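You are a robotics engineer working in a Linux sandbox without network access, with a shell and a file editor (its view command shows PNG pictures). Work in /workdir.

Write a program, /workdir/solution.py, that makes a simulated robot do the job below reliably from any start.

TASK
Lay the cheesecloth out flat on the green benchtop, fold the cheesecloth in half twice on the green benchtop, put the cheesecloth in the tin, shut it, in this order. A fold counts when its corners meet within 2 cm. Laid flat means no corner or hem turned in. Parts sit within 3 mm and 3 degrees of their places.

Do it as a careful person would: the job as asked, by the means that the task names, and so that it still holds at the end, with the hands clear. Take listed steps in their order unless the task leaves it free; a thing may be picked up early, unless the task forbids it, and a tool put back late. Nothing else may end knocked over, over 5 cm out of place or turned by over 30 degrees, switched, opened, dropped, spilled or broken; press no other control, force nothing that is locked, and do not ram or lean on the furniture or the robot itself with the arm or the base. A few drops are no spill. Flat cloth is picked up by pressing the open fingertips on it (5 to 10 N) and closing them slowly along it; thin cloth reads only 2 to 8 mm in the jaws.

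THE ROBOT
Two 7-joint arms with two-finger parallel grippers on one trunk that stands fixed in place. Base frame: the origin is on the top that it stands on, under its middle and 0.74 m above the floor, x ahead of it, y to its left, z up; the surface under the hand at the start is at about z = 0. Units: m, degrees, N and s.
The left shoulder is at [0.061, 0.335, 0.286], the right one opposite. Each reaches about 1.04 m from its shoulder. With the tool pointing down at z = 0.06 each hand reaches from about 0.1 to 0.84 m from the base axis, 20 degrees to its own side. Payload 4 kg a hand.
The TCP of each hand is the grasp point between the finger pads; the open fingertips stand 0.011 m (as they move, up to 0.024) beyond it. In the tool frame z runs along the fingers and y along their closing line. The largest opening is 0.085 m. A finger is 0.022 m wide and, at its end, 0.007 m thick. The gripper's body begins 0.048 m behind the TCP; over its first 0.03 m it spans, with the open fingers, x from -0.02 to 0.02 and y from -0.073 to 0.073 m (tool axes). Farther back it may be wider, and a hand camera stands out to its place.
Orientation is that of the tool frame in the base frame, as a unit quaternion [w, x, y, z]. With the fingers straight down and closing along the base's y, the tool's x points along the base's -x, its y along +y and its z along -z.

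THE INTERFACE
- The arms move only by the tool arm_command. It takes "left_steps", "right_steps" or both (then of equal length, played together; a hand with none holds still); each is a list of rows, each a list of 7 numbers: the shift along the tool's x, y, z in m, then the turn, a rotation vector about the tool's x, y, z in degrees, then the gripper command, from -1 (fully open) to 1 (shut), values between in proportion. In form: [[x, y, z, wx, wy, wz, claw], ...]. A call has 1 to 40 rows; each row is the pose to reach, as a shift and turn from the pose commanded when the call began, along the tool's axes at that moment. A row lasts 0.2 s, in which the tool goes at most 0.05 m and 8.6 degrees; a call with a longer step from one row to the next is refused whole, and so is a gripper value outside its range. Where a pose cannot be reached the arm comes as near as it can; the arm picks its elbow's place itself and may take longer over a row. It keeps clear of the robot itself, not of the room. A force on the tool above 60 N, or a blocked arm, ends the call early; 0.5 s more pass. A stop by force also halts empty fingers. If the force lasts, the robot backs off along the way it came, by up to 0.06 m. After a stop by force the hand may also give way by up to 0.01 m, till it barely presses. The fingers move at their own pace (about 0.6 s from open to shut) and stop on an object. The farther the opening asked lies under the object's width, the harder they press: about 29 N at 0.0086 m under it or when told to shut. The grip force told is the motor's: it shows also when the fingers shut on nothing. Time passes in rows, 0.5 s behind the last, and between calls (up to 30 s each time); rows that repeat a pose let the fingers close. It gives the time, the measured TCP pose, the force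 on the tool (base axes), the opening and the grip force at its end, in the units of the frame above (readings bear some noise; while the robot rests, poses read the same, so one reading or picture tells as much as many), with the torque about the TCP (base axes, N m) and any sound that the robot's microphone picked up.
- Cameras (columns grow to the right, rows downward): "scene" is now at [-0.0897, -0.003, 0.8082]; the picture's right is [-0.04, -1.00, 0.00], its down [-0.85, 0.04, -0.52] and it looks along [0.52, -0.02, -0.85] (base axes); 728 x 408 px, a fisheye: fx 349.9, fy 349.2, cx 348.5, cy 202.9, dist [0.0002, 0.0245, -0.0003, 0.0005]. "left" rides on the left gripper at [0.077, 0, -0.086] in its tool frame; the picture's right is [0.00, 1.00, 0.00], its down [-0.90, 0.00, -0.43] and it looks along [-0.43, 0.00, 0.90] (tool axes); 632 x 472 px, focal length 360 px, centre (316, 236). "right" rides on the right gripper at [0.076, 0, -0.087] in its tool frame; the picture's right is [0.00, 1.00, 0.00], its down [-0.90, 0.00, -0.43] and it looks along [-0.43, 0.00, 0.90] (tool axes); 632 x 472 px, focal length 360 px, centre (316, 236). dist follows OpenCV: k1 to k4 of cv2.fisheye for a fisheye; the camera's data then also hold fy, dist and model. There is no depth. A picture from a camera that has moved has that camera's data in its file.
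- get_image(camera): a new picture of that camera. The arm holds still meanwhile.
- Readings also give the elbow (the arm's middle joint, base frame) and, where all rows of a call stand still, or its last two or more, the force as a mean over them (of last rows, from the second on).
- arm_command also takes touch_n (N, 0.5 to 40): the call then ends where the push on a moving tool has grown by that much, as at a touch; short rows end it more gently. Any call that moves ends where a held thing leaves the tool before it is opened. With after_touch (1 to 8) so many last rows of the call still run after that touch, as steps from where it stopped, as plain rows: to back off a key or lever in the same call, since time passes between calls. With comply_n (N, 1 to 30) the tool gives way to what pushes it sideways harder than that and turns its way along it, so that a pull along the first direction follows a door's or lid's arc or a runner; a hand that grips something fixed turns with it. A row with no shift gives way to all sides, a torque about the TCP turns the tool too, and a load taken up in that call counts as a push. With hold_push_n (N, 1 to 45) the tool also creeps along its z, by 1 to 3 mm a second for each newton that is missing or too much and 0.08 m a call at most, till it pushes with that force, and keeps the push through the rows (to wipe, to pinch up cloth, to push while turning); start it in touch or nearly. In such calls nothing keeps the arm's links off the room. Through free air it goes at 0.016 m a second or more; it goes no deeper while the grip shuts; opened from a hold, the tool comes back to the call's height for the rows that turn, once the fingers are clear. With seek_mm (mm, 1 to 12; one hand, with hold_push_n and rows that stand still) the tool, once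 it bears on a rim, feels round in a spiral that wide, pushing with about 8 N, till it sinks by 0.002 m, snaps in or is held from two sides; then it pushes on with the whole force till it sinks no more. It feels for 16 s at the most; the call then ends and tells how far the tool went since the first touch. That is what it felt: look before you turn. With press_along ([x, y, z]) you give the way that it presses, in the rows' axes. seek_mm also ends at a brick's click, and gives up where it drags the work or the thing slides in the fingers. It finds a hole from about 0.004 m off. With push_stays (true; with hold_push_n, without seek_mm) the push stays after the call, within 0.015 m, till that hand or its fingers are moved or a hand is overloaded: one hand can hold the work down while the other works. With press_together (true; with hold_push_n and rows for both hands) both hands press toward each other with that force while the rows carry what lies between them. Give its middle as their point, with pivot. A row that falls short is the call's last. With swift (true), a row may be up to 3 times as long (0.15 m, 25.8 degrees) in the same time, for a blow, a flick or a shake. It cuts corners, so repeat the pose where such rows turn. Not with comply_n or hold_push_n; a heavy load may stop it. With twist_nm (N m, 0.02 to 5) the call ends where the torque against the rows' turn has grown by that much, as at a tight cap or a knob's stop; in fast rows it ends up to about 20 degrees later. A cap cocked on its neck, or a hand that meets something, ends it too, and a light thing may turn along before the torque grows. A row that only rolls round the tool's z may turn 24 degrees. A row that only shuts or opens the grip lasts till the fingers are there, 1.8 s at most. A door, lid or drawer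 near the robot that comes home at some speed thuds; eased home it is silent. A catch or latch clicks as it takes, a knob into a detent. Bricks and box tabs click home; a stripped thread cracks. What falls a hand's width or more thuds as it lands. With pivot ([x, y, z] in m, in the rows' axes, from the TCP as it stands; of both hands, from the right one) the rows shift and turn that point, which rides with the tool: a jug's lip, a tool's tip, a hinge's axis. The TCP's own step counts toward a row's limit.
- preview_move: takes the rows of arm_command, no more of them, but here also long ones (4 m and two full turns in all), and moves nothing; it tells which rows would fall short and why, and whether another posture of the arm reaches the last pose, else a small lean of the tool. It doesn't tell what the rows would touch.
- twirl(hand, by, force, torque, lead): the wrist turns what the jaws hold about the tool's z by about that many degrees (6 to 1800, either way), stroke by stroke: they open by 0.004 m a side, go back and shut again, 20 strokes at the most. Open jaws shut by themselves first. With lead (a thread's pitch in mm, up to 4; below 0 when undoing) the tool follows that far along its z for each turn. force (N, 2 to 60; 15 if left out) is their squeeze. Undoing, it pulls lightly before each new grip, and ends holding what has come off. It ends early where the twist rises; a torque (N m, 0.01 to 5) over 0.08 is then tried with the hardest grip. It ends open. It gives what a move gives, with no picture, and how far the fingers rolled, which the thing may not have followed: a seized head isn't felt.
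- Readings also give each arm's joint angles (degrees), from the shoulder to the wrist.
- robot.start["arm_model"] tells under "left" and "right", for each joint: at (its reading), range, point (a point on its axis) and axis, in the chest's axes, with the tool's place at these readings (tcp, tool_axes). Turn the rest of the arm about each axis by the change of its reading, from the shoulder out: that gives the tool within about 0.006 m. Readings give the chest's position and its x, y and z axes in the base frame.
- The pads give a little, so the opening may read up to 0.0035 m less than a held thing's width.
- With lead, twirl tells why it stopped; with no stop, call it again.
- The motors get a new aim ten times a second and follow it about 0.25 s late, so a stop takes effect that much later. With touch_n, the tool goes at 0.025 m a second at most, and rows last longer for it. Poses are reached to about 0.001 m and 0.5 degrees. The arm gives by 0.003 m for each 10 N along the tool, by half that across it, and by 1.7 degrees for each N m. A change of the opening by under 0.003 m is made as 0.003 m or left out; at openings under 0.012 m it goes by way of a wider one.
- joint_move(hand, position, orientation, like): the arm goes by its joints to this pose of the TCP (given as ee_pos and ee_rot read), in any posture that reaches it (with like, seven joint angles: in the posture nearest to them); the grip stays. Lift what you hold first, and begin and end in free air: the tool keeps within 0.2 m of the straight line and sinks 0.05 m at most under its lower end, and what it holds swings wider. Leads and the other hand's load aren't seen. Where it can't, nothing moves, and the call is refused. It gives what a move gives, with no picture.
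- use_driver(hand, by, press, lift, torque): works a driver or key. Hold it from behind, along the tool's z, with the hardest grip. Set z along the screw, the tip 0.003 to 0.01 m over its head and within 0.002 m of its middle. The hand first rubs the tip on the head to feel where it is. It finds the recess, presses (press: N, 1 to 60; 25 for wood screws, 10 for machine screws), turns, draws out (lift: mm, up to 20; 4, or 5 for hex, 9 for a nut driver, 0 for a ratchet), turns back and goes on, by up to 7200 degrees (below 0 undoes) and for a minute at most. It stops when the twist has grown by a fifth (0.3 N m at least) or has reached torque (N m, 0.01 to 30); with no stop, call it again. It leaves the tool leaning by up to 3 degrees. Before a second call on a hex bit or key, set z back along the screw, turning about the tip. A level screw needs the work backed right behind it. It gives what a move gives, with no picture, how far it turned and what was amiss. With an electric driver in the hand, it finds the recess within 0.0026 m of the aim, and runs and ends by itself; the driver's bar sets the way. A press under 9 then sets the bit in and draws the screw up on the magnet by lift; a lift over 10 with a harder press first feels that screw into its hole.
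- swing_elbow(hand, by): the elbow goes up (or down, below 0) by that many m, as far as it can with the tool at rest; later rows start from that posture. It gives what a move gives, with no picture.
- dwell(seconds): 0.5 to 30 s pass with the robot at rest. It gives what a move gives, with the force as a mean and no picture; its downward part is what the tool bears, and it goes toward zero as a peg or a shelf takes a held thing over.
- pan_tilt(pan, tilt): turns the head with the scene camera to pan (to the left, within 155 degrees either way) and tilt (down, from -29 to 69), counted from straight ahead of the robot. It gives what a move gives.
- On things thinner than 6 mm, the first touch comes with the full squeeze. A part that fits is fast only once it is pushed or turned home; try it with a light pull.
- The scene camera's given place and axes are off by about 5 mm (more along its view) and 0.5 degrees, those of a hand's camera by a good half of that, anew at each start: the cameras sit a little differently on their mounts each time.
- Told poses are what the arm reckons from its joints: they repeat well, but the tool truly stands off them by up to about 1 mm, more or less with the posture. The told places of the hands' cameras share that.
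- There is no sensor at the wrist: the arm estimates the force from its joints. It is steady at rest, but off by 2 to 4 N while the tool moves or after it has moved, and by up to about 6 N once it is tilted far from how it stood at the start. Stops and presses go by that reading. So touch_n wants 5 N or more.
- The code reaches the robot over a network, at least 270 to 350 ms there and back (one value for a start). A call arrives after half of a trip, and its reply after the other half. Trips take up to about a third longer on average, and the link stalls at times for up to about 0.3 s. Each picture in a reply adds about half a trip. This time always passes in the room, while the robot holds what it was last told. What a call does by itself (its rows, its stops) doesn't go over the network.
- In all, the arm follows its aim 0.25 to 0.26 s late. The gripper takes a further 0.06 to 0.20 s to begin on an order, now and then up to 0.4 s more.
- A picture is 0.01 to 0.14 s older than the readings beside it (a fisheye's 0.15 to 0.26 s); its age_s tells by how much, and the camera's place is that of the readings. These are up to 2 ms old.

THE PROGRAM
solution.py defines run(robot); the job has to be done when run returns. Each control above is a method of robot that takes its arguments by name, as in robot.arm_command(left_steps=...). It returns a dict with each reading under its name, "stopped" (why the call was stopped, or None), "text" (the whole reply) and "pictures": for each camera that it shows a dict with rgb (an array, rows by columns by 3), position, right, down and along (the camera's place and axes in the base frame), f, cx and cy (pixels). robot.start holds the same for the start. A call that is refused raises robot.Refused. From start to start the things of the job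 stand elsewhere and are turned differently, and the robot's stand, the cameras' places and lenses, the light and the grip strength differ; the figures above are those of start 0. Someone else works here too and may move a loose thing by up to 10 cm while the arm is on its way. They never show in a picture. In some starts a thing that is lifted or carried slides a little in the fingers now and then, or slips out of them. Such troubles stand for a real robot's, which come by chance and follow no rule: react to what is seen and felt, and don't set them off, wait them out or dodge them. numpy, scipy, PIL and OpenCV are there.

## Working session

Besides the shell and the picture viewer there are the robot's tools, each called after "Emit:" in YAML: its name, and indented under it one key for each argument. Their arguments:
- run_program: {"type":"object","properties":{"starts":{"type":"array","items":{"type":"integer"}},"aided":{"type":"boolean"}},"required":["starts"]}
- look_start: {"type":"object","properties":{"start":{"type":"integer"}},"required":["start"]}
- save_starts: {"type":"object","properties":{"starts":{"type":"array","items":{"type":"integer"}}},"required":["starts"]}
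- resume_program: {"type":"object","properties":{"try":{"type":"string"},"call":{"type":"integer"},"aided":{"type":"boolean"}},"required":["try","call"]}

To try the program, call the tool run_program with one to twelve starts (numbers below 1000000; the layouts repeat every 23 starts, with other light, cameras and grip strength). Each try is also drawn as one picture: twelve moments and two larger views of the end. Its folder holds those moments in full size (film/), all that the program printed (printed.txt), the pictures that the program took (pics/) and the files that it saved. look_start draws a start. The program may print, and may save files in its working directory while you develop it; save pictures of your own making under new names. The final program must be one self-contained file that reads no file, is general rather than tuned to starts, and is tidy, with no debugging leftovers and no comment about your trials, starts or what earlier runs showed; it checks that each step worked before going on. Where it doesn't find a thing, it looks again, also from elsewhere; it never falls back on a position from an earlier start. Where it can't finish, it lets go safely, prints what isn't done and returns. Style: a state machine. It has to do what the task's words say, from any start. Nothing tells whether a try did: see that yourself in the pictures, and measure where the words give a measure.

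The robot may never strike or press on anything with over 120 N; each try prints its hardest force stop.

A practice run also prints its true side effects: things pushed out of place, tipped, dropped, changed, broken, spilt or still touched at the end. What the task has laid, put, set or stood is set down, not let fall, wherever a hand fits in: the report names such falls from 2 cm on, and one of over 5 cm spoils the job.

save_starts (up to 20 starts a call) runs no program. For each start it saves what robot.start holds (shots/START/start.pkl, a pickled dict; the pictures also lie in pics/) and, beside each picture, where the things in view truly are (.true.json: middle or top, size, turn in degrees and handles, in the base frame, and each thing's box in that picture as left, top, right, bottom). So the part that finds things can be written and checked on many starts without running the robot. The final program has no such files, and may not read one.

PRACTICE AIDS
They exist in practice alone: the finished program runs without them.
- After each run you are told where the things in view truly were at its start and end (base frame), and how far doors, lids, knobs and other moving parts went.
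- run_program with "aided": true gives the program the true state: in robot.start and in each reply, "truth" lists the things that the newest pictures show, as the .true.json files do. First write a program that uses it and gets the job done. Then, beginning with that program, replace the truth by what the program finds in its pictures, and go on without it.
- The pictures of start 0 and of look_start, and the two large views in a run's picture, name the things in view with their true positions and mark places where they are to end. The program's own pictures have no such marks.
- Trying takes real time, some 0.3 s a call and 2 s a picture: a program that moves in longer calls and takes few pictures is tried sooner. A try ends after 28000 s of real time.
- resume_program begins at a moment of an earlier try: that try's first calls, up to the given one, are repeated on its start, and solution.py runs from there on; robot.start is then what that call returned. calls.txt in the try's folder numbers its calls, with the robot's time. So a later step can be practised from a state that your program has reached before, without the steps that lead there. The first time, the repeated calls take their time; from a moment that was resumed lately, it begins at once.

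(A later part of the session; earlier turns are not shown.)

```bash
cd /workdir; cat src/2_see.py
```

```text
# ---------------------------------------------------------------- pictures

def disc(radius):
    size = 2 * int(round(radius)) + 1
    return cv2.getStructuringElement(cv2.MORPH_ELLIPSE, (size, size))


def morph(mask, operation, radius):
    return cv2.morphologyEx(mask.astype(np.uint8), operation, disc(radius)).astype(bool)


def largest_contour(mask):
    contours = cv2.findContours(mask.astype(np.uint8), cv2.RETR_EXTERNAL, cv2.CHAIN_APPROX_NONE)[0]
    return max(contours, key=cv2.contourArea)[:, 0] if contours else None


class Colours:
    """What each pixel shows, from its log(G/R), log(G/B) and log(R) relative to the benchtop's."""

    def __init__(self, values, valid):
        self.values, self.valid = values, valid
        self.not_red, self.not_blue, self.light = np.moveaxis(values, -1, 0)
        bright = self.light > 0.62
        self.green = valid & ~bright & (self.not_red > -0.15) & (self.not_blue > -0.14)
        self.blue = valid & ~self.green & (self.not_blue - 0.6 * self.not_red < -0.11) & (self.not_red > -0.34)
        self.warm = valid & ~self.blue & (bright | (self.not_red < -0.17))
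        self.pale = self.warm & (self.light > 0.25)


class Grid:
    """A square raster on a level plane."""

    def __init__(self, centre, reach, step):
        self.step, self.origin = step, np.asarray(centre) - reach
        ticks = np.arange(0, 2 * reach, step)
        self.points = np.stack(np.meshgrid(ticks, ticks), axis=-1) + self.origin

    def world(self, cells):
        return self.origin + np.asarray(cells, float) * self.step

    def cells(self, points):
        return np.round((np.asarray(points) - self.origin) / self.step).astype(np.int32)

    def fill(self, polygon):
        mask = np.zeros(self.points.shape[:2], np.uint8)
        return cv2.fillPoly(mask, [self.cells(polygon)], 1).astype(bool)


class View:
    """One picture, with its camera's pose and the parts of the robot that may hide things."""

    def __init__(self, picture, bench_colour, robot_balls, on_hand):
        self.lens, self.robot_balls = picture, robot_balls
        self.told_position = np.array(picture["position"], float)
        self.told_axes = np.array([picture[name] for name in ("right", "down", "along")], float).T
        self.correct(np.zeros(6))
        red, green, blue = np.moveaxis(np.log(cv2.GaussianBlur(np.float32(picture["rgb"]), (0, 0), 0.7) + 3), -1, 0)
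        values = np.stack([green - red, green - blue, red], axis=-1)
        valid = np.ones(red.shape, bool)
        if on_hand:
            valid[int(FINGER_ROW * len(valid)):] = False
        self.bench_colour = self.find_bench_colour(values[valid][::5], bench_colour)
        self.colours = Colours(np.float32(values - self.bench_colour), valid)

    @staticmethod
    def find_bench_colour(samples, known):
        if known is None:
            lit = samples[samples[:, 2] > math.log(35)]
            greenness = lit[:, 0] + lit[:, 1]
            known = np.median(lit[greenness >= np.percentile(greenness, 90)], axis=0)
        alike = np.abs(samples[:, :2] - known[:2]).max(axis=1) < 0.07
        return np.median(samples[alike], axis=0) if alike.mean() > 0.05 else known

    def correct(self, error):
        """Allow for the way that the camera sits on its mount: a shift and a turn in its own axes."""
        self.position = self.told_position + self.told_axes @ error[:3]
        self.axes = self.told_axes @ Rotation.from_rotvec(error[3:]).as_matrix()

    def pixels(self, points, z):
        lens = self.lens
        x, y, depth = np.moveaxis((np.insert(points, 2, z, axis=-1) - self.position) @ self.axes, -1, 0)
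        if lens.get("model") == "fisheye":
            radius = np.hypot(x, y) + 1e-9
            angle = np.arctan2(radius, depth)
            scale = angle * (1 + sum(k * angle ** (2 * n + 2) for n, k in enumerate(lens["dist"]))) / radius
        else:
            scale = 1 / np.maximum(depth, 1e-3)
        return np.stack([lens["cx"] + lens["f"] * x * scale, lens["cy"] + lens.get("fy", lens["f"]) * y * scale], -1)

    def on_plane(self, pixels, z, slope=(0.0, 0.0), through=(0.0, 0.0)):
        """Where the rays of a hand camera's pixels meet a plane."""
        lens = self.lens
        rays = np.insert((pixels - [lens["cx"], lens["cy"]]) / lens["f"], 2, 1.0, axis=-1) @ self.axes.T
        normal = np.array([-slope[0], -slope[1], 1.0])
        reach = (np.array([*through, z]) - self.position) @ normal / (rays @ normal)
        return self.position[:2] + rays[..., :2] * reach[..., None]

    def shadow(self, point, z):
        """Where the line of sight through a point meets the level z, and how much it magnifies."""
        scale = (self.position[2] - z) / (self.position[2] - point[2])
        return self.position[:2] + (point[:2] - self.position[:2]) * scale, scale

    def cover(self, box, margin):
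        """The part of the benchtop that a box hides."""
        base = box.outline(margin)
        top = [self.shadow(np.array([*corner, box.z]), 0.0)[0] for corner in base]
        return cv2.convexHull(np.vstack([base, top]).astype(np.float32))[:, 0]

    def sample(self, points, z):
        where = self.pixels(points, z).astype(np.float32)
        valid = cv2.remap(self.colours.valid.astype(np.float32), where, None, cv2.INTER_LINEAR) > 0.99
        return Colours(cv2.remap(self.colours.values, where, None, cv2.INTER_LINEAR), valid)

    def from_above(self, grid, z):
        """The picture as seen from straight above, without what the robot hides."""
        seen = self.sample(grid.points, z)
        hidden = np.zeros(seen.valid.shape, np.uint8)
        for ball in self.robot_balls[self.robot_balls[:, 2] < self.position[2] - 0.12]:
            centre, scale = self.shadow(ball, z)
            radius = (1.15 * ball[3] + 0.005) * scale / grid.step
            cv2.circle(hidden, tuple(map(int, grid.cells(centre))), int(radius), 1, -1)
        return Colours(seen.values, seen.valid & (hidden == 0))


def mount_error(views, boxes):
    """How a hand camera sits on its mount, found by matching the benchtop between its pictures."""
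    grid = Grid(np.mean([view.position[:2] for view in views], axis=0), 0.42, 0.0015)
    patch, play = 24, 9
    marks, usable = [], []
    for view in views:
        seen = view.from_above(grid, 0.0)
        bench = morph(morph(seen.green, cv2.MORPH_CLOSE, 7), cv2.MORPH_ERODE, 4) & seen.valid
        for box in boxes:
            bench &= ~grid.fill(view.cover(box, 0.02))
        usable.append(cv2.erode(bench.astype(np.uint8), np.ones((2 * patch + 1,) * 2, np.uint8), borderValue=0))
        stains = cv2.GaussianBlur(np.ascontiguousarray(seen.not_red), (0, 0), 1.0)
        marks.append(stains - cv2.GaussianBlur(stains, (0, 0), 8))
    matches = []
    for i, j in itertools.combinations(range(len(views)), 2):
        pairs, edge = [], patch + play
        for row, column in itertools.product(range(edge, len(grid.points) - edge, 16), repeat=2):
            if usable[i][row, column] and usable[j][row, column]:
                fit = cv2.matchTemplate(marks[j][row - edge:row + edge + 1, column - edge:column + edge + 1],
                                        marks[i][row - patch:row + patch + 1, column - patch:column + patch + 1],
                                        cv2.TM_CCOEFF_NORMED)
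                _, best, _, (x, y) = cv2.minMaxLoc(fit)
                if best > 0.7 and 0 < x < 2 * play and 0 < y < 2 * play:
                    fine = [(a - b) / (2 * (a + b - 2 * best) - 1e-9)
                            for a, b in ((fit[y, x - 1], fit[y, x + 1]), (fit[y - 1, x], fit[y + 1, x]))]
                    pairs.append([[column, row], [column + x - play + fine[0], row + y - play + fine[1]]])
        if pairs:
            places = grid.world(pairs)
            matches.append((i, j, views[i].pixels(places[:, 0], 0.0), views[j].pixels(places[:, 1], 0.0)))
    usual = np.array([0.003] * 3 + [0.005] * 3)

    def misfit(scaled):
        for view in views:
            view.correct(scaled * usual)
        apart = [(views[i].on_plane(a, 0.0) - views[j].on_plane(b, 0.0)).ravel() / 0.001 for i, j, a, b in matches]
        return np.concatenate(apart + [scaled])

    return least_squares(misfit, np.zeros(6), loss="soft_l1").x * usual


# ---------------------------------------------------------------- finding the bench, the tin and the lid

def find_bench(view):
    grid = Grid((0.3, 0.0), 1.1, 0.004)
    green = morph(view.from_above(grid, 0.0).green, cv2.MORPH_OPEN, 4)
    _, labels, stats, _ = cv2.connectedComponentsWithStats(green.astype(np.uint8))
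    large = np.flatnonzero(stats[:, cv2.CC_STAT_AREA] * grid.step ** 2 > 0.01)
    cells = np.argwhere(np.isin(labels, large) & green)[:, ::-1]
    return bounding_rectangle(grid.world(cells)) if len(cells) * grid.step ** 2 > 0.2 else None


def refine_bench(bench, views):
    """Move each side of the benchtop's outline onto the edge that the hand camera sees."""
    lines, across = [], np.arange(-0.04, 0.04, 0.001)
    for a, b in sides(bench):
        out, shares, offsets = -leftward(unit(b - a)), [], []
        along = np.linspace(0.03, 0.97, 120)
        for view in views:
            seen = view.sample((a + np.outer(along, b - a))[:, None] + across[:, None] * out, 0.0)
            floor = ~seen.green & ~seen.blue & ~seen.pale
            clean = seen.valid.all(axis=1) & seen.green[:, :8].all(axis=1) & (floor[:, -8:].mean(axis=1) > 0.7)
            shares += list(along[clean])
            offsets += list(across[0] + 0.001 * seen.green[clean].sum(axis=1))
        start = slope = 0.0
        if len(offsets) >= 15:
            start, slope = least_squares(lambda p: np.append(p[0] + p[1] * np.array(shares) - offsets, p[1] * 0.1),
                                         [np.median(offsets), 0.0], loss="cauchy", f_scale=0.002).x
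        lines.append((a + start * out, b + (start + slope) * out))
    return np.array([crossing(lines[k - 1], lines[k]) for k in range(4)])


def crossing(first, second):
    (a, b), (c, d) = first, second
    return a + (b - a) * np.linalg.solve(np.column_stack([b - a, c - d]), c - a)[0]


def search_box(view, is_lid, near, reach, z):
    """The best place for the lid or the tin within reach of a point, or None where nothing fits."""
    size = LID if is_lid else TIN
    grid = Grid(near, reach + 0.22, 0.004)
    seen = view.from_above(grid, z)
    own = seen.blue if is_lid else seen.pale
    inside = np.float32(own) - seen.green - (seen.pale if is_lid else seen.blue)
    outside = np.float32(seen.green) - own
    seen_at_all = np.float32(seen.valid)
    stamp, best = Grid((0.0, 0.0), 0.202, 0.004), (0.0, None)
    allowed = np.linalg.norm(grid.points - near, axis=-1) < reach
    for yaw in np.arange(0, 90, 5.0):
        body = np.float32(stamp.fill(square(np.zeros(2), yaw, size)))
        ring = stamp.fill(square(np.zeros(2), yaw, size + 0.04)) - body
        body, ring = body / body.sum(), ring / ring.sum()
        score = cv2.filter2D(inside, -1, body) + 0.6 * cv2.filter2D(outside, -1, ring)
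        score /= 0.3 + 0.7 * cv2.filter2D(seen_at_all, -1, body)
        _, top, _, cell = cv2.minMaxLoc(score * allowed)
        if top > best[0]:
            best = top, Box(grid.world(cell), yaw, size, z)
    return best[1] if best[0] > 0.75 else None


def fit_box(view, guess, is_lid):
    """Fit the rim of the tin, or the lid's plate with its height and slope, to a close picture."""
    colours = view.colours
    own = morph(colours.blue if is_lid else colours.valid & ~colours.green & ~colours.blue, cv2.MORPH_OPEN, 2)
    other = morph(colours.valid & ~own if is_lid else colours.green, cv2.MORPH_OPEN, 2)
    border = (own & morph(other, cv2.MORPH_DILATE, 1)) | (other & morph(own, cv2.MORPH_DILATE, 1))
    pixels = np.argwhere(border)[:, ::-1].astype(float)

    def box_of(p):
        return replace(guess, centre=p[:2], yaw=math.degrees(p[2]), z=p[3], slope=p[4:6])

    def local(p, chosen):
        box = box_of(p)
        places = view.on_plane(chosen, box.z, box.slope, box.centre) - box.centre
        ahead = direction(box.yaw)
        return np.column_stack([places @ way * math.hypot(1, way @ box.slope) for way in (ahead, leftward(ahead))])

    def misfit(p, chosen):
        freedom = np.array([0.02, 0.02, 0.02]) if is_lid else np.array([20.0, 20.0, 20.0])
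        return np.append(np.abs(local(p, chosen)).max(axis=1) - guess.size / 2, (p[3:] - [guess.z, 0, 0]) * freedom)

    p = np.array([*guess.centre, math.radians(guess.yaw), guess.z, 0.0, 0.0])
    for band in (0.03, 0.012, 0.004, 0.003):
        place = np.abs(local(p, pixels))
        chosen = pixels[(np.abs(place.max(axis=1) - guess.size / 2) < band) & (place.min(axis=1) < 0.105)]
        if len(chosen) < 150:
            return None
        p = least_squares(misfit, p, args=(chosen,), loss="soft_l1", f_scale=band / 5, x_scale="jac").x
    place = local(p, chosen)
    on_each_axis = [np.sum(np.abs(place[:, k]) > np.abs(place[:, 1 - k])) for k in (0, 1)]
    return box_of(p) if min(on_each_axis) > 60 else None


# ---------------------------------------------------------------- finding the cloth

@dataclass
class Tip:
    """A point of the cloth's outline that may be a corner."""
    xy: np.ndarray
    inward: float
    opening: float
    arc: float
    merit: float


class Cloth:
    """The cloth's silhouette in one picture."""

    def __init__(self, grid, seen, contour):
        self.grid, self.seen = grid, seen
        points = anticlockwise(grid.world(contour))
        self.mask = grid.fill(points)
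        self.area = cv2.contourArea(points.astype(np.float32))
        self.centre = grid.points[self.mask].mean(axis=0)
        self.whole = not (morph(self.mask, cv2.MORPH_DILATE, 3) & ~seen.valid).any()
        run = np.append(0, np.cumsum([length(b - a) for a, b in sides(points)]))
        even = np.arange(0, run[-1], 0.002)
        points = np.column_stack([np.interp(even, run[:-1], points[:, k], period=run[-1]) for k in (0, 1)])
        self.outline = (np.roll(points, 1, axis=0) + points + np.roll(points, -1, axis=0)) / 3
        self.girth = 0.002 * len(self.outline)

    def angles(self, span):
        """At each point of the outline, the heading of the stretch ahead and the inner angle."""
        ahead, behind = (np.roll(self.outline, shift, axis=0) - self.outline for shift in (-span, span))
        forward = np.degrees(np.arctan2(ahead[:, 1], ahead[:, 0]))
        return forward, (np.degrees(np.arctan2(behind[:, 1], behind[:, 0])) - forward) % 360

    def tips(self):
        """The points where the outline juts out; sharp right angles have the most merit."""
        (_, fine), (forward, middle), (_, coarse) = (self.angles(span) for span in (4, 12, 24))
        blend, found = (fine + middle) / 2, []
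        for k in np.flatnonzero(middle < 150):
            if blend[k] <= blend.take(range(k - 8, k + 9), mode="wrap").min():
                merit = 1 - ramp(fine[k], 110, 175) - abs(middle[k] - 92) / 120 - abs(coarse[k] - 90) / 150
                found.append(Tip(self.outline[k], forward[k] + middle[k] / 2, middle[k], 0.002 * k, merit))
        return sorted(found, key=lambda tip: -tip.merit)

    def corners(self):
        """The corners of the four-sided figure that fits the outline, from the hems next to them."""
        corners = bounding_rectangle(self.outline)
        for band, stretch in ((0.04, 1.0), (0.015, 1.0), (0.007, 0.13)):
            hems = []
            for a, b in sides(corners):
                ahead = unit(b - a)
                along, across = (self.outline - a) @ ahead, (self.outline - a) @ leftward(ahead)
                near = (np.abs(across) < band) & (along > 0.025) & (along < length(b - a) - 0.025)
                hems.append([self.line(near & (np.abs(along - end) < stretch), (a, b)) for end in (0, length(b - a))])
            corners = np.array([crossing(hems[k - 1][1], hems[k][0]) for k in range(4)])
        return corners

    def line(self, chosen, otherwise):
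        if chosen.sum() < 15:
            return otherwise
        fit = cv2.fitLine(np.float32(self.outline[chosen] * 1000), cv2.DIST_L1, 0, 0.01, 0.01)[:, 0]
        return fit[2:] / 1000, fit[2:] / 1000 + fit[:2]

    def blunting(self, corners):
        """How far each of these corners lies from the outline."""
        return np.array([np.linalg.norm(self.outline - corner, axis=1).min() for corner in corners])

    def waviness(self, corners):
        """How far the outline strays from the four-sided figure."""
        return float(np.abs(depth_inside(corners, self.outline)).max())

    def shaped(self, long_side, short_side):
        """The corners if the silhouette is a rectangle, but for turned corners, with sides in these ranges."""
        if not self.whole or self.area < 0.9 * long_side[0] * short_side[0]:
            return None
        try:
            corners = self.corners()
        except np.linalg.LinAlgError:
            return None
        lengths = np.array([length(b - a) for a, b in sides(corners)])
        lengths = lengths if lengths[::2].sum() > lengths[1::2].sum() else np.roll(lengths, 1)
        sized = all(low < side < high for side, (low, high) in zip(lengths, (long_side, short_side) * 2))
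        skew = abs(length(corners[0] - corners[2]) - length(corners[1] - corners[3]))
        return corners if sized and skew < 0.03 and self.blunting(corners).max() < 0.045 else None

    def flaws(self, corners):
        """Where the outline falls short of the rectangle: points on the rectangle, with the outward heading."""
        found = [(corner, heading(unit(corner - corners[k - 1]) + unit(corner - corners[(k + 1) % 4])))
                 for k, corner in enumerate(corners) if self.blunting(corners)[k] > 0.012]
        for a, b in sides(corners):
            hem = np.linspace(a + 0.04 * unit(b - a), b - 0.04 * unit(b - a), 30)
            missing = self.blunting(hem)
            if missing.max() > 0.011:
                found.append((hem[missing.argmax()], heading(b - a) - 90))
        return found

    def creases(self, margin):
        """Where the cloth shades itself, more than the margin inside its outline."""
        light = cv2.GaussianBlur(np.ascontiguousarray(self.seen.light), (0, 0), 1.2)
        shade = cv2.morphologyEx(light, cv2.MORPH_BLACKHAT, disc(10))
        return self.grid.points[(shade > 0.13) & morph(self.mask, cv2.MORPH_ERODE, margin / self.grid.step)]


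def find_cloth(view, grid, bench, boxes, z=0.002):
    """The largest pale thing on the benchtop that is none of the boxes."""
    seen = view.from_above(grid, z)
    cell = 0.001 / grid.step
    free = morph(grid.fill(bench), cv2.MORPH_DILATE, 4 * cell) | (seen.light > 0.4)
    free &= depth_inside(bench, grid.points) > -0.12
    for box in boxes:
        free &= ~grid.fill(view.cover(box, 0.005))
    core = morph(seen.pale & free, cv2.MORPH_OPEN, 2)
    near_core = morph(core, cv2.MORPH_CLOSE, 10 * cell) | morph(core, cv2.MORPH_DILATE, 2 * cell)
    contour = largest_contour(near_core & seen.warm & free & (grid.fill(bench) | seen.pale))
    if contour is None or cv2.contourArea(contour) * grid.step ** 2 < 0.003:
        return None
    return Cloth(grid, seen, contour)


def find_cloth_in_tin(view, tin):
    """The cloth on the tin's floor, which it is redder or yellower than."""
    grid = Grid(tin.centre, 0.19, 0.001)
    seen = view.from_above(grid, TIN_FLOOR + 0.005)
    floor = grid.fill(tin.outline(-0.008)) & seen.valid
    warmth = cv2.GaussianBlur(seen.not_blue - 1.2 * seen.not_red, (0, 0), 2)
    levels = np.uint8(np.clip(warmth[floor] * 400, 0, 255))
    low, high = np.percentile(levels, (10, 75))
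    contour = largest_contour(morph(floor & (warmth * 400 > (low + high) / 2), cv2.MORPH_OPEN, 6))
    if high - low < 14 or contour is None or cv2.contourArea(contour) * grid.step ** 2 < 0.003:
        return None
    return Cloth(grid, seen, contour)


class Eyes:
    """Takes the pictures and keeps track of the benchtop, the tin and the lid."""

    def __init__(self, robot, arms):
        self.robot, self.arms = robot, arms
        self.bench_colour, self.mount = {}, {}
        self.bench = self.tin = self.lid = self.hand = None

    def view(self, camera):
        picture = self.robot.get_image(camera=camera)["pictures"][camera]
        balls = np.vstack([POST_BALLS[POST_BALLS[:, 2] < 0.33], *map(self.arms.balls, HANDS)])
        view = View(picture, self.bench_colour.get(camera), balls, camera in HANDS)
        view.correct(self.mount.get(camera, np.zeros(6)))
        self.bench_colour.setdefault(camera, view.bench_colour)
        return view

    def overviews(self):
        """Scene pictures with the arms out of the way, from one direction of the head after another."""
        self.arms.travel({hand: rest_pose(hand, 65) for hand in HANDS})
        for pan, tilt in ((0, 62), (30, 55), (-30, 55), (0, 45)):
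            self.arms.take(self.robot.pan_tilt(pan=pan, tilt=tilt))
            yield self.view("scene")

    def look_down(self, target, height, yaw=0.0, period=30.0, hand=None):
        """A picture from straight above the target, by the calibrated hand if that reaches."""
        options = {each: viewpoint(each, target, height, yaw, period) for each in ([hand] if hand else HANDS)}
        hand = min(options, key=lambda each: options[each][0] - 0.7 * (each == self.hand))
        self.arms.travel({each: options[each][1] if each == hand else rest_pose(each) for each in HANDS})
        return self.view(hand)

    def survey(self):
        """Find the benchtop, the tin and the lid in the scene camera's pictures."""
        tin = lid = None
        for view in self.overviews():
            self.bench = find_bench(view) if self.bench is None else self.bench
            if self.bench is not None:
                tin = tin or search_box(view, False, self.bench.mean(axis=0), 0.65, TIN_RIM / 2)
                lid = lid or search_box(view, True, self.bench.mean(axis=0), 0.65, LID_PLATE)
            if lid and self.tin and clearance(lid.outline(), self.tin.outline()) < 0:
                tin = self.tin
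            if tin and lid:
                self.tin, self.lid = replace(tin, z=TIN_RIM), lid
                return
        raise Setback("the benchtop, the tin or the lid is not to be seen")

    def calibrate(self):
        """Learn how the camera of the hand nearest to the tin sits, and where the benchtop ends."""
        hand = self.hand = min(HANDS, key=lambda each: abs(length(self.tin.centre - SHOULDER[each][:2]) - 0.4))
        middle = np.array([0.38, 0.08 * SIDE[hand]])
        easy = easiest_yaw(hand, middle)
        views = [self.look_down(middle + shift, height, easy + turn, 360.0, hand) for shift, height, turn in (
            ((0.04, 0.0), 0.55, 85 * SIDE[hand]), ((-0.04, 0.0), 0.38, 0.0), ((0.0, 0.08 * SIDE[hand]), 0.5, -85 * SIDE[hand]))]
        self.mount[hand] = mount_error(views, [self.tin, self.lid])
        for view in views:
            view.correct(self.mount[hand])
        self.bench = refine_bench(self.bench, views)

    def measure(self, box, is_lid, hand):
        """The tin or the lid as a close picture shows it, and that picture."""
        for _ in range(3):
            view = self.look_down(box.centre, box.z + 0.42, box.yaw, 90.0, hand)
            found = search_box(view, is_lid, box.centre, 0.14, box.z)
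            if found is None:
                break
            aimed, box = length(found.centre - box.centre) < 0.04, found
            fitted = fit_box(view, found, is_lid)
            if fitted and aimed:
                lies_flat = is_lid and abs(fitted.z - LID_PLATE) < 0.005 and fitted.tilt() < 1.5
                return replace(fitted, z=LID_PLATE, slope=(0.0, 0.0)) if lies_flat else fitted, view
        raise Lost("the lid is not where it was" if is_lid else "the tin is not where it was")

    def boxes_moved(self, view):
        """Whether bare benchtop shows where the tin or the lid should be."""
        for box in (self.tin, self.lid):
            grid = Grid(box.centre, 0.18, 0.004)
            if view.from_above(grid, box.z).green[grid.fill(box.outline(-0.02))].mean() > 0.04:
                return True
        return False

    def cloth_in(self, view, centre, reach, step):
        return find_cloth(view, Grid(centre, reach, step), self.bench, [self.tin, self.lid])

    def search_cloth(self):
        """Where the scene camera sees the cloth on the benchtop, or None."""
        for view in self.overviews():
            cloth = self.cloth_in(view, self.bench.mean(axis=0), 0.75, 0.002)
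            if cloth and cloth.area > 0.008:
                return cloth
        return None
```

```bash
cd /workdir; cat src/3_plan.py
```

```text
# ---------------------------------------------------------------- planning

BITE, SIDE_MARGIN = 0.031, 0.015
HEM_DROP, DIAGONAL_DROP = CLOTH - BITE, 0.26
NARROWEST_HOLD, WIDEST_HOLD = 0.22, 0.43
LID_ROOM = 0.035
PIN_HEIGHT, WIPE_HEIGHT = 0.002, 0.006
# The feet of the trunk and of the arms, and the space behind them
POSTS = [square(np.zeros(2), 0.0, 0.1), *(square(SHOULDER[hand][:2], 0.0, 0.1) for hand in HANDS),
         square(np.array([-0.38, 0.0]), 0.0, 0.76)]


@dataclass
class Grip:
    """How the fingers gather cloth.

    At a hem the inner finger lands on the cloth by the bite, and the outer one beside it by the margin.
    The tilt lowers the outer finger, which ploughs all layers against the inner one, and the hand
    rocks further that way as the fingers near each other. Without a margin both land on the cloth.
    """
    bite: float
    margin: float
    tilt: float
    rock: float
    push: float


TOP_LAYER = Grip(0.037, 0.0, 0.0, 0.0, 5)
HEM = Grip(BITE, 0.006, 3.0, 0.0, 14)
DOUBLE_HEM = Grip(0.035, 0.009, 2.4, 5.6, 22)
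CORNERS = Grip(0.064, 0.006, 3.0, 0.0, 12)
STROKE = Grip(0.062, 0.006, -1.5, 0.0, 8)


@dataclass
class Pinch:
    """An open hand on the cloth, and the anchor, where its fingers meet when they are shut."""
    pose: Pose
    anchor: np.ndarray
    inward: float
    cost: float
    grip: Grip

    def closing(self, start, share):
        """The pose at that share of the closing, from the pose in which the hand has come to bear."""
        gap, rock = self.pose.gap * (1 - share), self.grip.rock * min(1.0, share / 0.7) ** 1.5
        rise = 0.8 * (retreat(self.pose.gap) - retreat(gap)) if self.grip.rock else 0.0
        return start.shifted((self.anchor - self.pose.xy) * share, gap=gap, z=start.z + rise,
                             lean=start.lean - rock * direction(self.inward))

    def untilted(self):
        return np.add(self.pose.lean, self.grip.tilt * direction(self.inward))


def pinches_at(hand, anchor, inward, grip, ease=True):
    """The ways in which a hand can pinch at the anchor, closing along the inward heading."""
    way, gap = direction(inward), grip.bite + grip.margin
    centre = anchor - way * gap / 2 if grip.margin else anchor
    poses = [Pose(centre, 0.0, yaw, gap, -grip.tilt * way) for yaw in yaw_choices(hand, centre, inward + 90, 180)]
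    options = [eased(hand, pose) if ease else (0.0, pose) for pose in poses]
    return [Pinch(pose, anchor, inward, cost, grip) for cost, pose in options]


def strokes_at(hand, edge, outward, reach):
    """The ways to iron up to an edge: a pinch in reverse, whose inner finger pins the cloth."""
    return pinches_at(hand, edge - reach * direction(outward), outward + 180, replace(STROKE, bite=reach))


def footprint(pose, beyond, half_width):
    """The rectangle round the fingertips that reaches so far beyond the gap."""
    across = direction(pose.yaw)
    return np.array([pose.xy + a * half_width * across + b * (pose.gap / 2 + beyond) * leftward(across)
                     for a, b in ((1, 1), (-1, 1), (-1, -1), (1, -1))])


def clear_of_boxes(pose, eyes):
    """Whether fingers on the benchtop, and their links above, keep clear of the tin and the lid."""
    return (clearance(footprint(pose, 0.028, 0.02 + length(pose.lean) * 0.0008), eyes.tin.outline()) > 0
            and clearance(footprint(pose, 0.015, 0.016), eyes.lid.outline()) > 0)


def fingers_fit(pinch, eyes):
    return depth_inside(eyes.bench, footprint(pinch.pose, 0.002, 0.003)).min() > 0 and clear_of_boxes(pinch.pose, eyes)


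def leaned_apart(pinches):
    """The pinches with the wrists leaned away from each other as far as they need, and the cost of it all."""
    options = []
    for angle in (0, 8, 16, 24):
        poses = {}
        for hand, pinch in pinches.items():
            way = direction(pinch.pose.yaw)
            away = pinch.anchor - np.mean([other.anchor for other in pinches.values()], axis=0)
            poses[hand] = pinch.pose.but(lean=np.add(pinch.pose.lean, way * angle * np.sign(way @ away)))
        tight = crowding(*(arm_balls(*entry) for entry in poses.items()))
        costs = [tight] + [strain(hand, pose) + length(pose.lean) * 0.015 for hand, pose in poses.items()]
        options.append((costs, {hand: replace(pinches[hand], pose=pose) for hand, pose in poses.items()}))
        if tight == 0:
            break
    return min(options, key=lambda option: total(option[0]))


def touchdown(drop, run):
    return ((run, drop + 0.05), (run - 0.005, drop + 0.016), (max(run - 0.125, drop - 0.04), drop - 0.034),
            (0.5 * drop, 0.44 * drop), (0.19 * drop, 0.125 * drop), (0.06 * drop, 0.012), (0.0, 0.006))


@dataclass
class Workplace:
    """Where the flat cloth is to lie, the way it is laid, and the run-up that the arms allow."""
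    centre: np.ndarray
    yaw: float
    run_up: float

    def point(self, ahead, left):
        return self.centre + ahead * direction(self.yaw) + left * direction(self.yaw + 90)

    def outline(self):
        return square(self.centre, self.yaw, CLOTH)

    def stages(self, drop=HEM_DROP):
        """Laying cloth that hangs by that drop: how far the hands are from their goal, and how high.

        The free hem touches down on a shallow slope, so that it trails and is not tucked under.
        """
        return touchdown(drop, min(self.run_up, drop + 0.15))

    def holding(self, hand, span, yaw, stage):
        """The cost and the pose of a hand at a stage of the laying, that span from the other hand."""
        back, z = stage
        return eased(hand, Pose(self.point(CLOTH / 2 - BITE - back, SIDE[hand] * span / 2), z, yaw, 0.0), z < 0.1)

    def reach_costs(self):
        """What it costs the arms to hang the cloth up here and to pinch its near and its far corners."""
        costs = []
        for back, z in (self.stages()[0], (CLOTH - 2 * BITE, 0.0), (0.0, 0.0)):
            spots = {hand: self.point(CLOTH / 2 - BITE - back, SIDE[hand] * (CLOTH / 2 - SIDE_MARGIN)) for hand in HANDS}
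            options = {hand: easiest(hand, Pose(spots[hand], z, self.yaw + 90, 0.0), 180, z < 0.1) for hand in HANDS}
            costs += [cost for cost, _ in options.values()] + [crowding(*(arm_balls(hand, options[hand][1]) for hand in HANDS))]
        return costs


def workplaces(eyes):
    """Places for the flat cloth, by the room round them and the ease of reach. The lid may have to make way."""
    roomy = []
    for x, y, yaw in itertools.product(np.arange(0.28, 0.56, 0.015), np.arange(-0.18, 0.19, 0.02), range(-45, 46, 15)):
        place = Workplace(np.array([x, y]), float(yaw), 0.0)
        outline = place.outline()
        edge = ramp(depth_inside(eyes.bench, outline).min(), 0.045, 0.012)
        near_tin = ramp(clearance(outline, eyes.tin.outline()), 0.08, 0.025) if edge < 1 else 1
        if near_tin < 1:
            near_lid = ramp(clearance(outline, eyes.lid.outline()), 0.06, LID_ROOM)
            near_posts = max(ramp(length(place.point(-0.16, SIDE[hand] * 0.16) - SHOULDER[hand][:2]), 0.27, 0.1)
                             for hand in HANDS)
            room = edge ** 2 + near_tin ** 2 + 0.3 * min(near_lid, 1) + 0.02 * near_lid + abs(yaw) / 70 + 8 * y ** 2
            roomy.append((room + near_posts ** 2, room, place))
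    rated = []
    for _, room, place in sorted(roomy, key=lambda entry: entry[0])[:60]:
        for run_up in (0.43, 0.40, 0.37, 0.34):
            option = replace(place, run_up=run_up)
            costs = np.array(option.reach_costs())
            rated.append((room + (costs ** 2).sum() + 10 * ramp(costs.max(), 0.9, 1.9) + 5 * (0.43 - run_up), option))
            if costs[:3].max() < 0.3:
                break
    return [place for _, place in sorted(rated, key=lambda entry: entry[0])]


def tip_pinches(hand, tip, sense, top_only):
    """The ways to pinch a tip. A square one is pinched across the hem that follows (sense 1) or precedes it."""
    turn = sense * max(0.0, 45 - max(0.0, abs(tip.opening - 90) - 10))
    depth = 0.05 if top_only else 0.035 + 0.015 * ramp(tip.opening, 70, 40)
    anchor = tip.xy + depth * direction(tip.inward + 0.42 * turn)
    return pinches_at(hand, anchor, tip.inward + turn, TOP_LAYER if top_only else HEM)


def hem_doubt(cloth, tips, start, end):
    """How unlikely it is that two tips, the end anticlockwise from the start, are the ends of one hem."""
    arc = (end.arc - start.arc) % cloth.girth
    passed = [tip.merit for tip in tips if 0 < (tip.arc - start.arc) % cloth.girth < arc]
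    usual = min(CLOTH, cloth.girth / 4)
    return (2 - start.merit - end.merit + 0.6 * max(passed + [0.0]) + ramp(arc, usual + 0.04, usual + 0.22)
            + ramp(arc / usual, 0.8, 0.25) + ramp(length(end.xy - start.xy), CLOTH + 0.015, CLOTH + 0.07))


def best_hem_grip(cloth, place, eyes, bias, top_only):
    """The two-handed grip on the tips that most likely end one hem: the pinches and the yaws to lay it with.

    bias(start, end) adds to the doubt about two tips, and top_only(tip) tells how to pinch one.
    Laying the cloth turned over leaves the pinched pleats on top, where they can be ironed.
    """
    tips = cloth.tips()[:8]
    light = [top_only(tip) for tip in tips]
    unturned = 0.15 + ramp(cloth.area / CLOTH ** 2, 0.6, 0.95)

    def reachable(hand, k, sense):
        return [pinch for pinch in tip_pinches(hand, tips[k], sense, light[k]) if fingers_fit(pinch, eyes)]

    best = math.inf, None
    for doubt, first, second in sorted((hem_doubt(cloth, tips, tips[a], tips[b]) + bias(tips[a], tips[b]), a, b)
                                       for a, b in itertools.permutations(range(len(tips)), 2)):
        if doubt > best[0]:
            break
        for turned_over in (True, False):
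            left, right = ((first, 1), (second, -1)) if turned_over else ((second, -1), (first, 1))
            for pair in itertools.product(reachable("left", *left), reachable("right", *right)):
                cost, grip = hem_grip(dict(zip(HANDS, pair)), place, turned_over)
                best = min(best, (doubt + cost + (0 if turned_over else unturned), grip), key=lambda option: option[0])
    return best[1]


def hem_grip(pinches, place, turned_over):
    """The cost of lifting and laying the cloth with these pinches, and the grip."""
    apart = pinches["left"].anchor - pinches["right"].anchor
    swing = abs(wrap(heading(apart) - place.yaw - 90))
    if swing > 115 or max(pinch.cost for pinch in pinches.values()) > 1:
        return math.inf, None
    costs, pinches = leaned_apart(pinches)
    inward, span = place.yaw + (0 if turned_over else 180), max(length(apart), NARROWEST_HOLD)
    yaws, hang = {}, {}
    for hand, pinch in pinches.items():
        wanted = pinch.pose.yaw + wrap(inward - pinch.inward)
        middle = easiest_yaw(hand, place.point(0.0, SIDE[hand] * span / 2))
        yaws[hand] = float(np.clip(wanted, middle - 135, middle + 135))
        (high, hang[hand]), (low, _) = (place.holding(hand, span, yaws[hand], place.stages()[k]) for k in (0, -1))
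        costs += [high, low, abs(wanted - yaws[hand]) / 60]
    costs.append(max(crowding(*(arm_balls(hand, between(pinches[hand].pose, hang[hand], share)) for hand in HANDS))
                     for share in (0.25, 0.5, 0.75, 1)))
    return 0.4 * total(costs) + (swing / 180) ** 2, (pinches, yaws)


@dataclass
class Style:
    """How a hem is folded over.

    The hands take it at these shares of its length and carry it on an arc of that height. They come to rest
    short of the opposite hem and aside toward the loose edge, slide on while they open, and sweep on from there.
    """
    shares: tuple
    grip: Grip
    height: float
    rest: float
    short: float
    aside: float
    slide: float
    sweep: float


FIRST = Style((0.06, 0.94), replace(HEM, bite=0.026), 0.165, 0.010, 0.016, 0.0, 0.0175, 0.0)
SECOND = Style((0.47,), DOUBLE_HEM, 0.1, 0.011, 0.034, 0.004, 0.0, 0.038)


@dataclass
class Fold:
    """A way to fold: the pinches, the poses at the top of the arc and at its end, and where the cloth will then lie."""
    cost: float
    pinches: dict
    tops: dict
    goals: dict
    across: np.ndarray
    outline: np.ndarray


def plan_fold(corners, side, eyes, style, loose=(0.0, 0.0)):
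    """The cheapest way to carry that side of the cloth over to the opposite one. Shares count from the loose end."""
    lifted, targets = corners[[side, (side + 1) % 4]], corners[[(side + 3) % 4, (side + 2) % 4]]
    across = unit(targets.mean(axis=0) - lifted.mean(axis=0))
    best = Fold(math.inf, {}, {}, {}, across, np.vstack([(lifted + targets) / 2, targets[::-1]]))
    shares = np.array(style.shares) if (lifted[0] - lifted[1]) @ loose >= 0 else 1 - np.array(style.shares)
    anchors, goals = (ends[0] + np.outer(shares, ends[1] - ends[0]) + by
                      for ends, by in ((lifted, style.grip.bite * across), (targets, style.aside * np.array(loose) - style.short * across)))
    for hands in itertools.permutations(HANDS, len(shares)):
        for choice in itertools.product(*(pinches_at(hand, anchor, heading(across), style.grip, ease=False)
                                          for hand, anchor in zip(hands, anchors))):
            pinches, cost, stations = dict(zip(hands, choice)), 0.0, []
            arrivals = {hand: Pose(goal, style.rest, pinches[hand].pose.yaw, 0.0) for hand, goal in zip(hands, goals)}
            tops = {hand: pose.but(xy=(pose.xy + pinches[hand].anchor) / 2, z=style.height) for hand, pose in arrivals.items()}
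            for poses, stiffness in (({hand: pinches[hand].pose for hand in hands}, 0.035), (arrivals, 0.015), (tops, 0.015)):
                if cost < best.cost:
                    more, poses = eased_together(poses, stiffness)
                    cost += more
                    stations.append(poses)
            if cost < best.cost:
                pinches = {hand: replace(pinch, pose=stations[0][hand]) for hand, pinch in pinches.items()}
                swept = [pose.shifted((style.slide + style.sweep) * across, gap=0.035) for pose in stations[1].values()]
                if all(fingers_fit(pinch, eyes) for pinch in pinches.values()) and all(clear_of_boxes(pose, eyes) for pose in swept):
                    best = replace(best, cost=cost, pinches=pinches, goals=stations[1], tops=stations[2])
    return best


def second_fold(corners, first, eyes):
    """The best way to fold the strip that a fold in that direction has left, and its cost with that of stowing."""
    folds = [plan_fold(corners, side, eyes, SECOND, first) for side, (a, b) in enumerate(sides(corners)) if length(b - a) < 0.75 * CLOTH]
    return min(((fold.cost + min(plan_stowing(fold.outline, first + fold.across, eyes)[0], 9), fold) for fold in folds),
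               key=lambda option: option[0])


def first_fold(corners, laid, eyes):
    """The best way to fold the flat cloth, and its cost with that of the steps after it.

    The hem that it was laid by, in that direction, is curled up and makes the neatest fold.
    """
    folds = [plan_fold(corners, side, eyes, FIRST) for side in range(4)]
    return min(((fold.cost + 1 + fold.across @ laid + (second_fold(fold.outline, fold.across, eyes)[0] if fold.cost < math.inf else 0), fold)
                for fold in folds), key=lambda option: option[0])


def stances(hand, xy, z, yaw, eyes, stiffness):
    """The ways to put the shut fingertips on a point, easiest first: their cost, the pose and the arm's balls."""
    leans = [np.zeros(2)] + [angle * direction(yaw + turn) for angle in (12, 22, 32) for turn in range(0, 360, 45)]
    poses = [Pose(xy, z + 0.00015 * length(lean), choice, 0.0, lean) for choice in yaw_choices(hand, xy, yaw, 90) for lean in leans]
    rated = [(strain(hand, pose) + length(pose.lean) * stiffness, pose) for pose in poses if clear_of_boxes(pose, eyes)]
    return [(cost, pose, arm_balls(hand, pose)) for cost, pose in sorted(rated, key=lambda option: option[0]) if cost < 1]


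def plan_wiping(corners, loose, ahead, eyes):
    """The hand that pins a packet's closed corner and its pose, and the other hand with the ends of its wipes."""
    closed, far, tip = (max(corners, key=lambda point: point @ way) for way in (-ahead - loose, ahead - loose, ahead + loose))
    spot, yaw = closed + 0.018 * (ahead + loose), heading(ahead + 0.5 * loose)
    ends = [far + 0.04 * loose + 0.004 * ahead, tip - 0.004 * (ahead + loose)]
    points = [xy for end in ends for xy in (spot + 0.55 * (end - spot), end)]
    best = math.inf, None
    for pinning, wiping in itertools.permutations(HANDS):
        stops = [stances(wiping, xy, WIPE_HEIGHT, yaw, eyes, 0.018) for xy in points]
        for cost, pin, balls in stances(pinning, spot, PIN_HEIGHT, yaw, eyes, 0.012):
            costs, poses = [cost ** 2], []
            while len(poses) < len(stops) and sum(costs) < best[0]:
                cost, pose = min(((total([cost, crowding(balls, others)]), pose) for cost, pose, others in stops[len(poses)]
                                  if not poses or abs(pose.yaw - poses[0].yaw) < 1),
                                 key=lambda option: option[0], default=(math.inf, None))
                costs.append(cost)
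                poses.append(pose)
            if sum(costs) < best[0]:
                best = sum(costs), (pinning, pin, wiping, list(zip(poses[::2], poses[1::2])))
    return best[1]


def plan_stowing(corners, loose, eyes):
    """The cheapest way to hang the packet up by its loose corners and draw it down along a diagonal of the tin.

    Returns the cost, the hand, the pinch, the poses on the way down, and the direction of the diagonal.
    """
    corner = max(corners, key=lambda point: point @ loose)
    inward, half = heading(corners.mean(axis=0) - corner), CLOTH / 2 / math.sqrt(2)
    drop, end = 2 * half - CORNERS.bite, half - CORNERS.bite
    stages = ((0.01 - half, drop + 0.1), (0.01 - half, drop + 0.033), (0.05 - half, drop - 0.037), (0.0, 0.44 * drop),
              (end - 0.012, 0.03), (end, 0.014))
    options = [(math.inf, None, None, None, None)]
    for hand, k in itertools.product(HANDS, range(4)):
        way = direction(eyes.tin.yaw + 45 + 90 * k)
        turn = wrap(heading(-way) - inward)
        for pinch in pinches_at(hand, corner + CORNERS.bite * direction(inward), inward, CORNERS):
            if pinch.cost < 1 and fingers_fit(pinch, eyes) and length(eyes.tin.centre - SHOULDER[hand][:2]) < 0.75:
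                path = [eased(hand, Pose(eyes.tin.centre + ahead * way, z, pinch.pose.yaw + turn, 0.0), z < 0.1)
                        for ahead, z in stages]
                cost = total([pinch.cost, max(cost for cost, _ in path)]) + abs(turn) / 1000
                options.append((cost, hand, pinch, [pose for _, pose in path], way))
    return min(options, key=lambda option: option[0])


def knob_pose(lid, yaw, lean):
    """The open hand round the knob of a lid, leaning toward its yaw."""
    knob = lid.centre - 0.02 * np.array(lid.slope)
    return Pose(knob - direction(yaw) * 0.019 * math.sin(math.radians(lean)),
                lid.z + 0.005 + abs(lean) * 0.0002 + 0.03 * length(lid.slope), yaw, 0.075, direction(yaw) * lean)


def lid_grip(hand, lid, goal):
    """The cheapest grip that takes the lid to the goal: its cost, its first pose and its last."""
    options = []
    turn = wrap(goal.yaw - lid.yaw, 90)
    for lean in (0, 10, -10, 20, -20):
        for yaw in yaw_choices(hand, lid.centre, lid.yaw, 22.5):
            start, end = knob_pose(lid, yaw, lean), knob_pose(goal, yaw + turn, lean)
            cost = max(strain(hand, start), strain(hand, end)) + abs(lean) * 0.025 + 2 * abs(direction(yaw) @ lid.slope)
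            options.append((cost + abs(yaw - easiest_yaw(hand, lid.centre)) / 2000, start, end))
        if min(option[0] for option in options) < 0.25:
            break
    return min(options, key=lambda option: option[0])


def lid_way(hand, lid, start, end):
    """The poses between two grips on the lid, each with the lid's outline: an arc that gives way to the posts."""
    way = []
    for share in np.linspace(0, 1, 11):
        pose = between(start, end, share, SHOULDER[hand][:2])
        outline = square(pose.xy, lid.yaw + pose.yaw - start.yaw, LID)
        by = next(by for by in np.arange(0, 0.5, 0.01)
                  if share in (0, 1) or all(clearance(outline + (by, 0), post) > 0.01 for post in POSTS))
        way.append((pose.shifted((by, 0)), outline + (by, 0)))
    return way


def lid_move(eyes, keep_clear, to_hand=None):
    """A hand and a near, free spot for the lid, which to_hand must reach if it is given. None if there is none."""
    def reach(hand, lid):
        return easiest(hand, knob_pose(lid, 0.0, 0), 60)[0]

    along, across = eyes.bench[1] - eyes.bench[0], eyes.bench[3] - eyes.bench[0]
    spots = []
    for a, b in itertools.product(*(np.arange(LID / 2 - 0.015, length(way) - LID / 2 + 0.02, 0.015)
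                                    for way in (along, across))):
        spot = Box(eyes.bench[0] + a * unit(along) + b * unit(across), heading(along), LID, LID_PLATE)
        cramp = max(ramp(depth_inside(eyes.bench, spot.outline()).min(), 0.02, -0.025),
                    *(ramp(clearance(spot.outline(), other), 0.05, 0.01)
                      for other in (eyes.tin.outline(), *POSTS, *keep_clear)))
        remote = ramp(length(spot.centre - SHOULDER[to_hand][:2]), 0.56, 0.8) if to_hand else 0.0
        spots += [(cramp ** 2 + remote + length(spot.centre - eyes.lid.centre), spot)] if cramp < 1 else []
    taking, options = {hand: reach(hand, eyes.lid) for hand in HANDS}, []
    for (cost, spot), hand in itertools.product(sorted(spots, key=lambda entry: entry[0]), HANDS):
        if taking[hand] < 1 and all(cost < option[0] for option in options):
            effort = total([taking[hand], reach(hand, spot), reach(to_hand or hand, spot)])
            options += [(cost + 2 * effort, hand, spot)] if effort < math.inf else []
    return min(options, key=lambda option: option[0])[1:] if options else None
```

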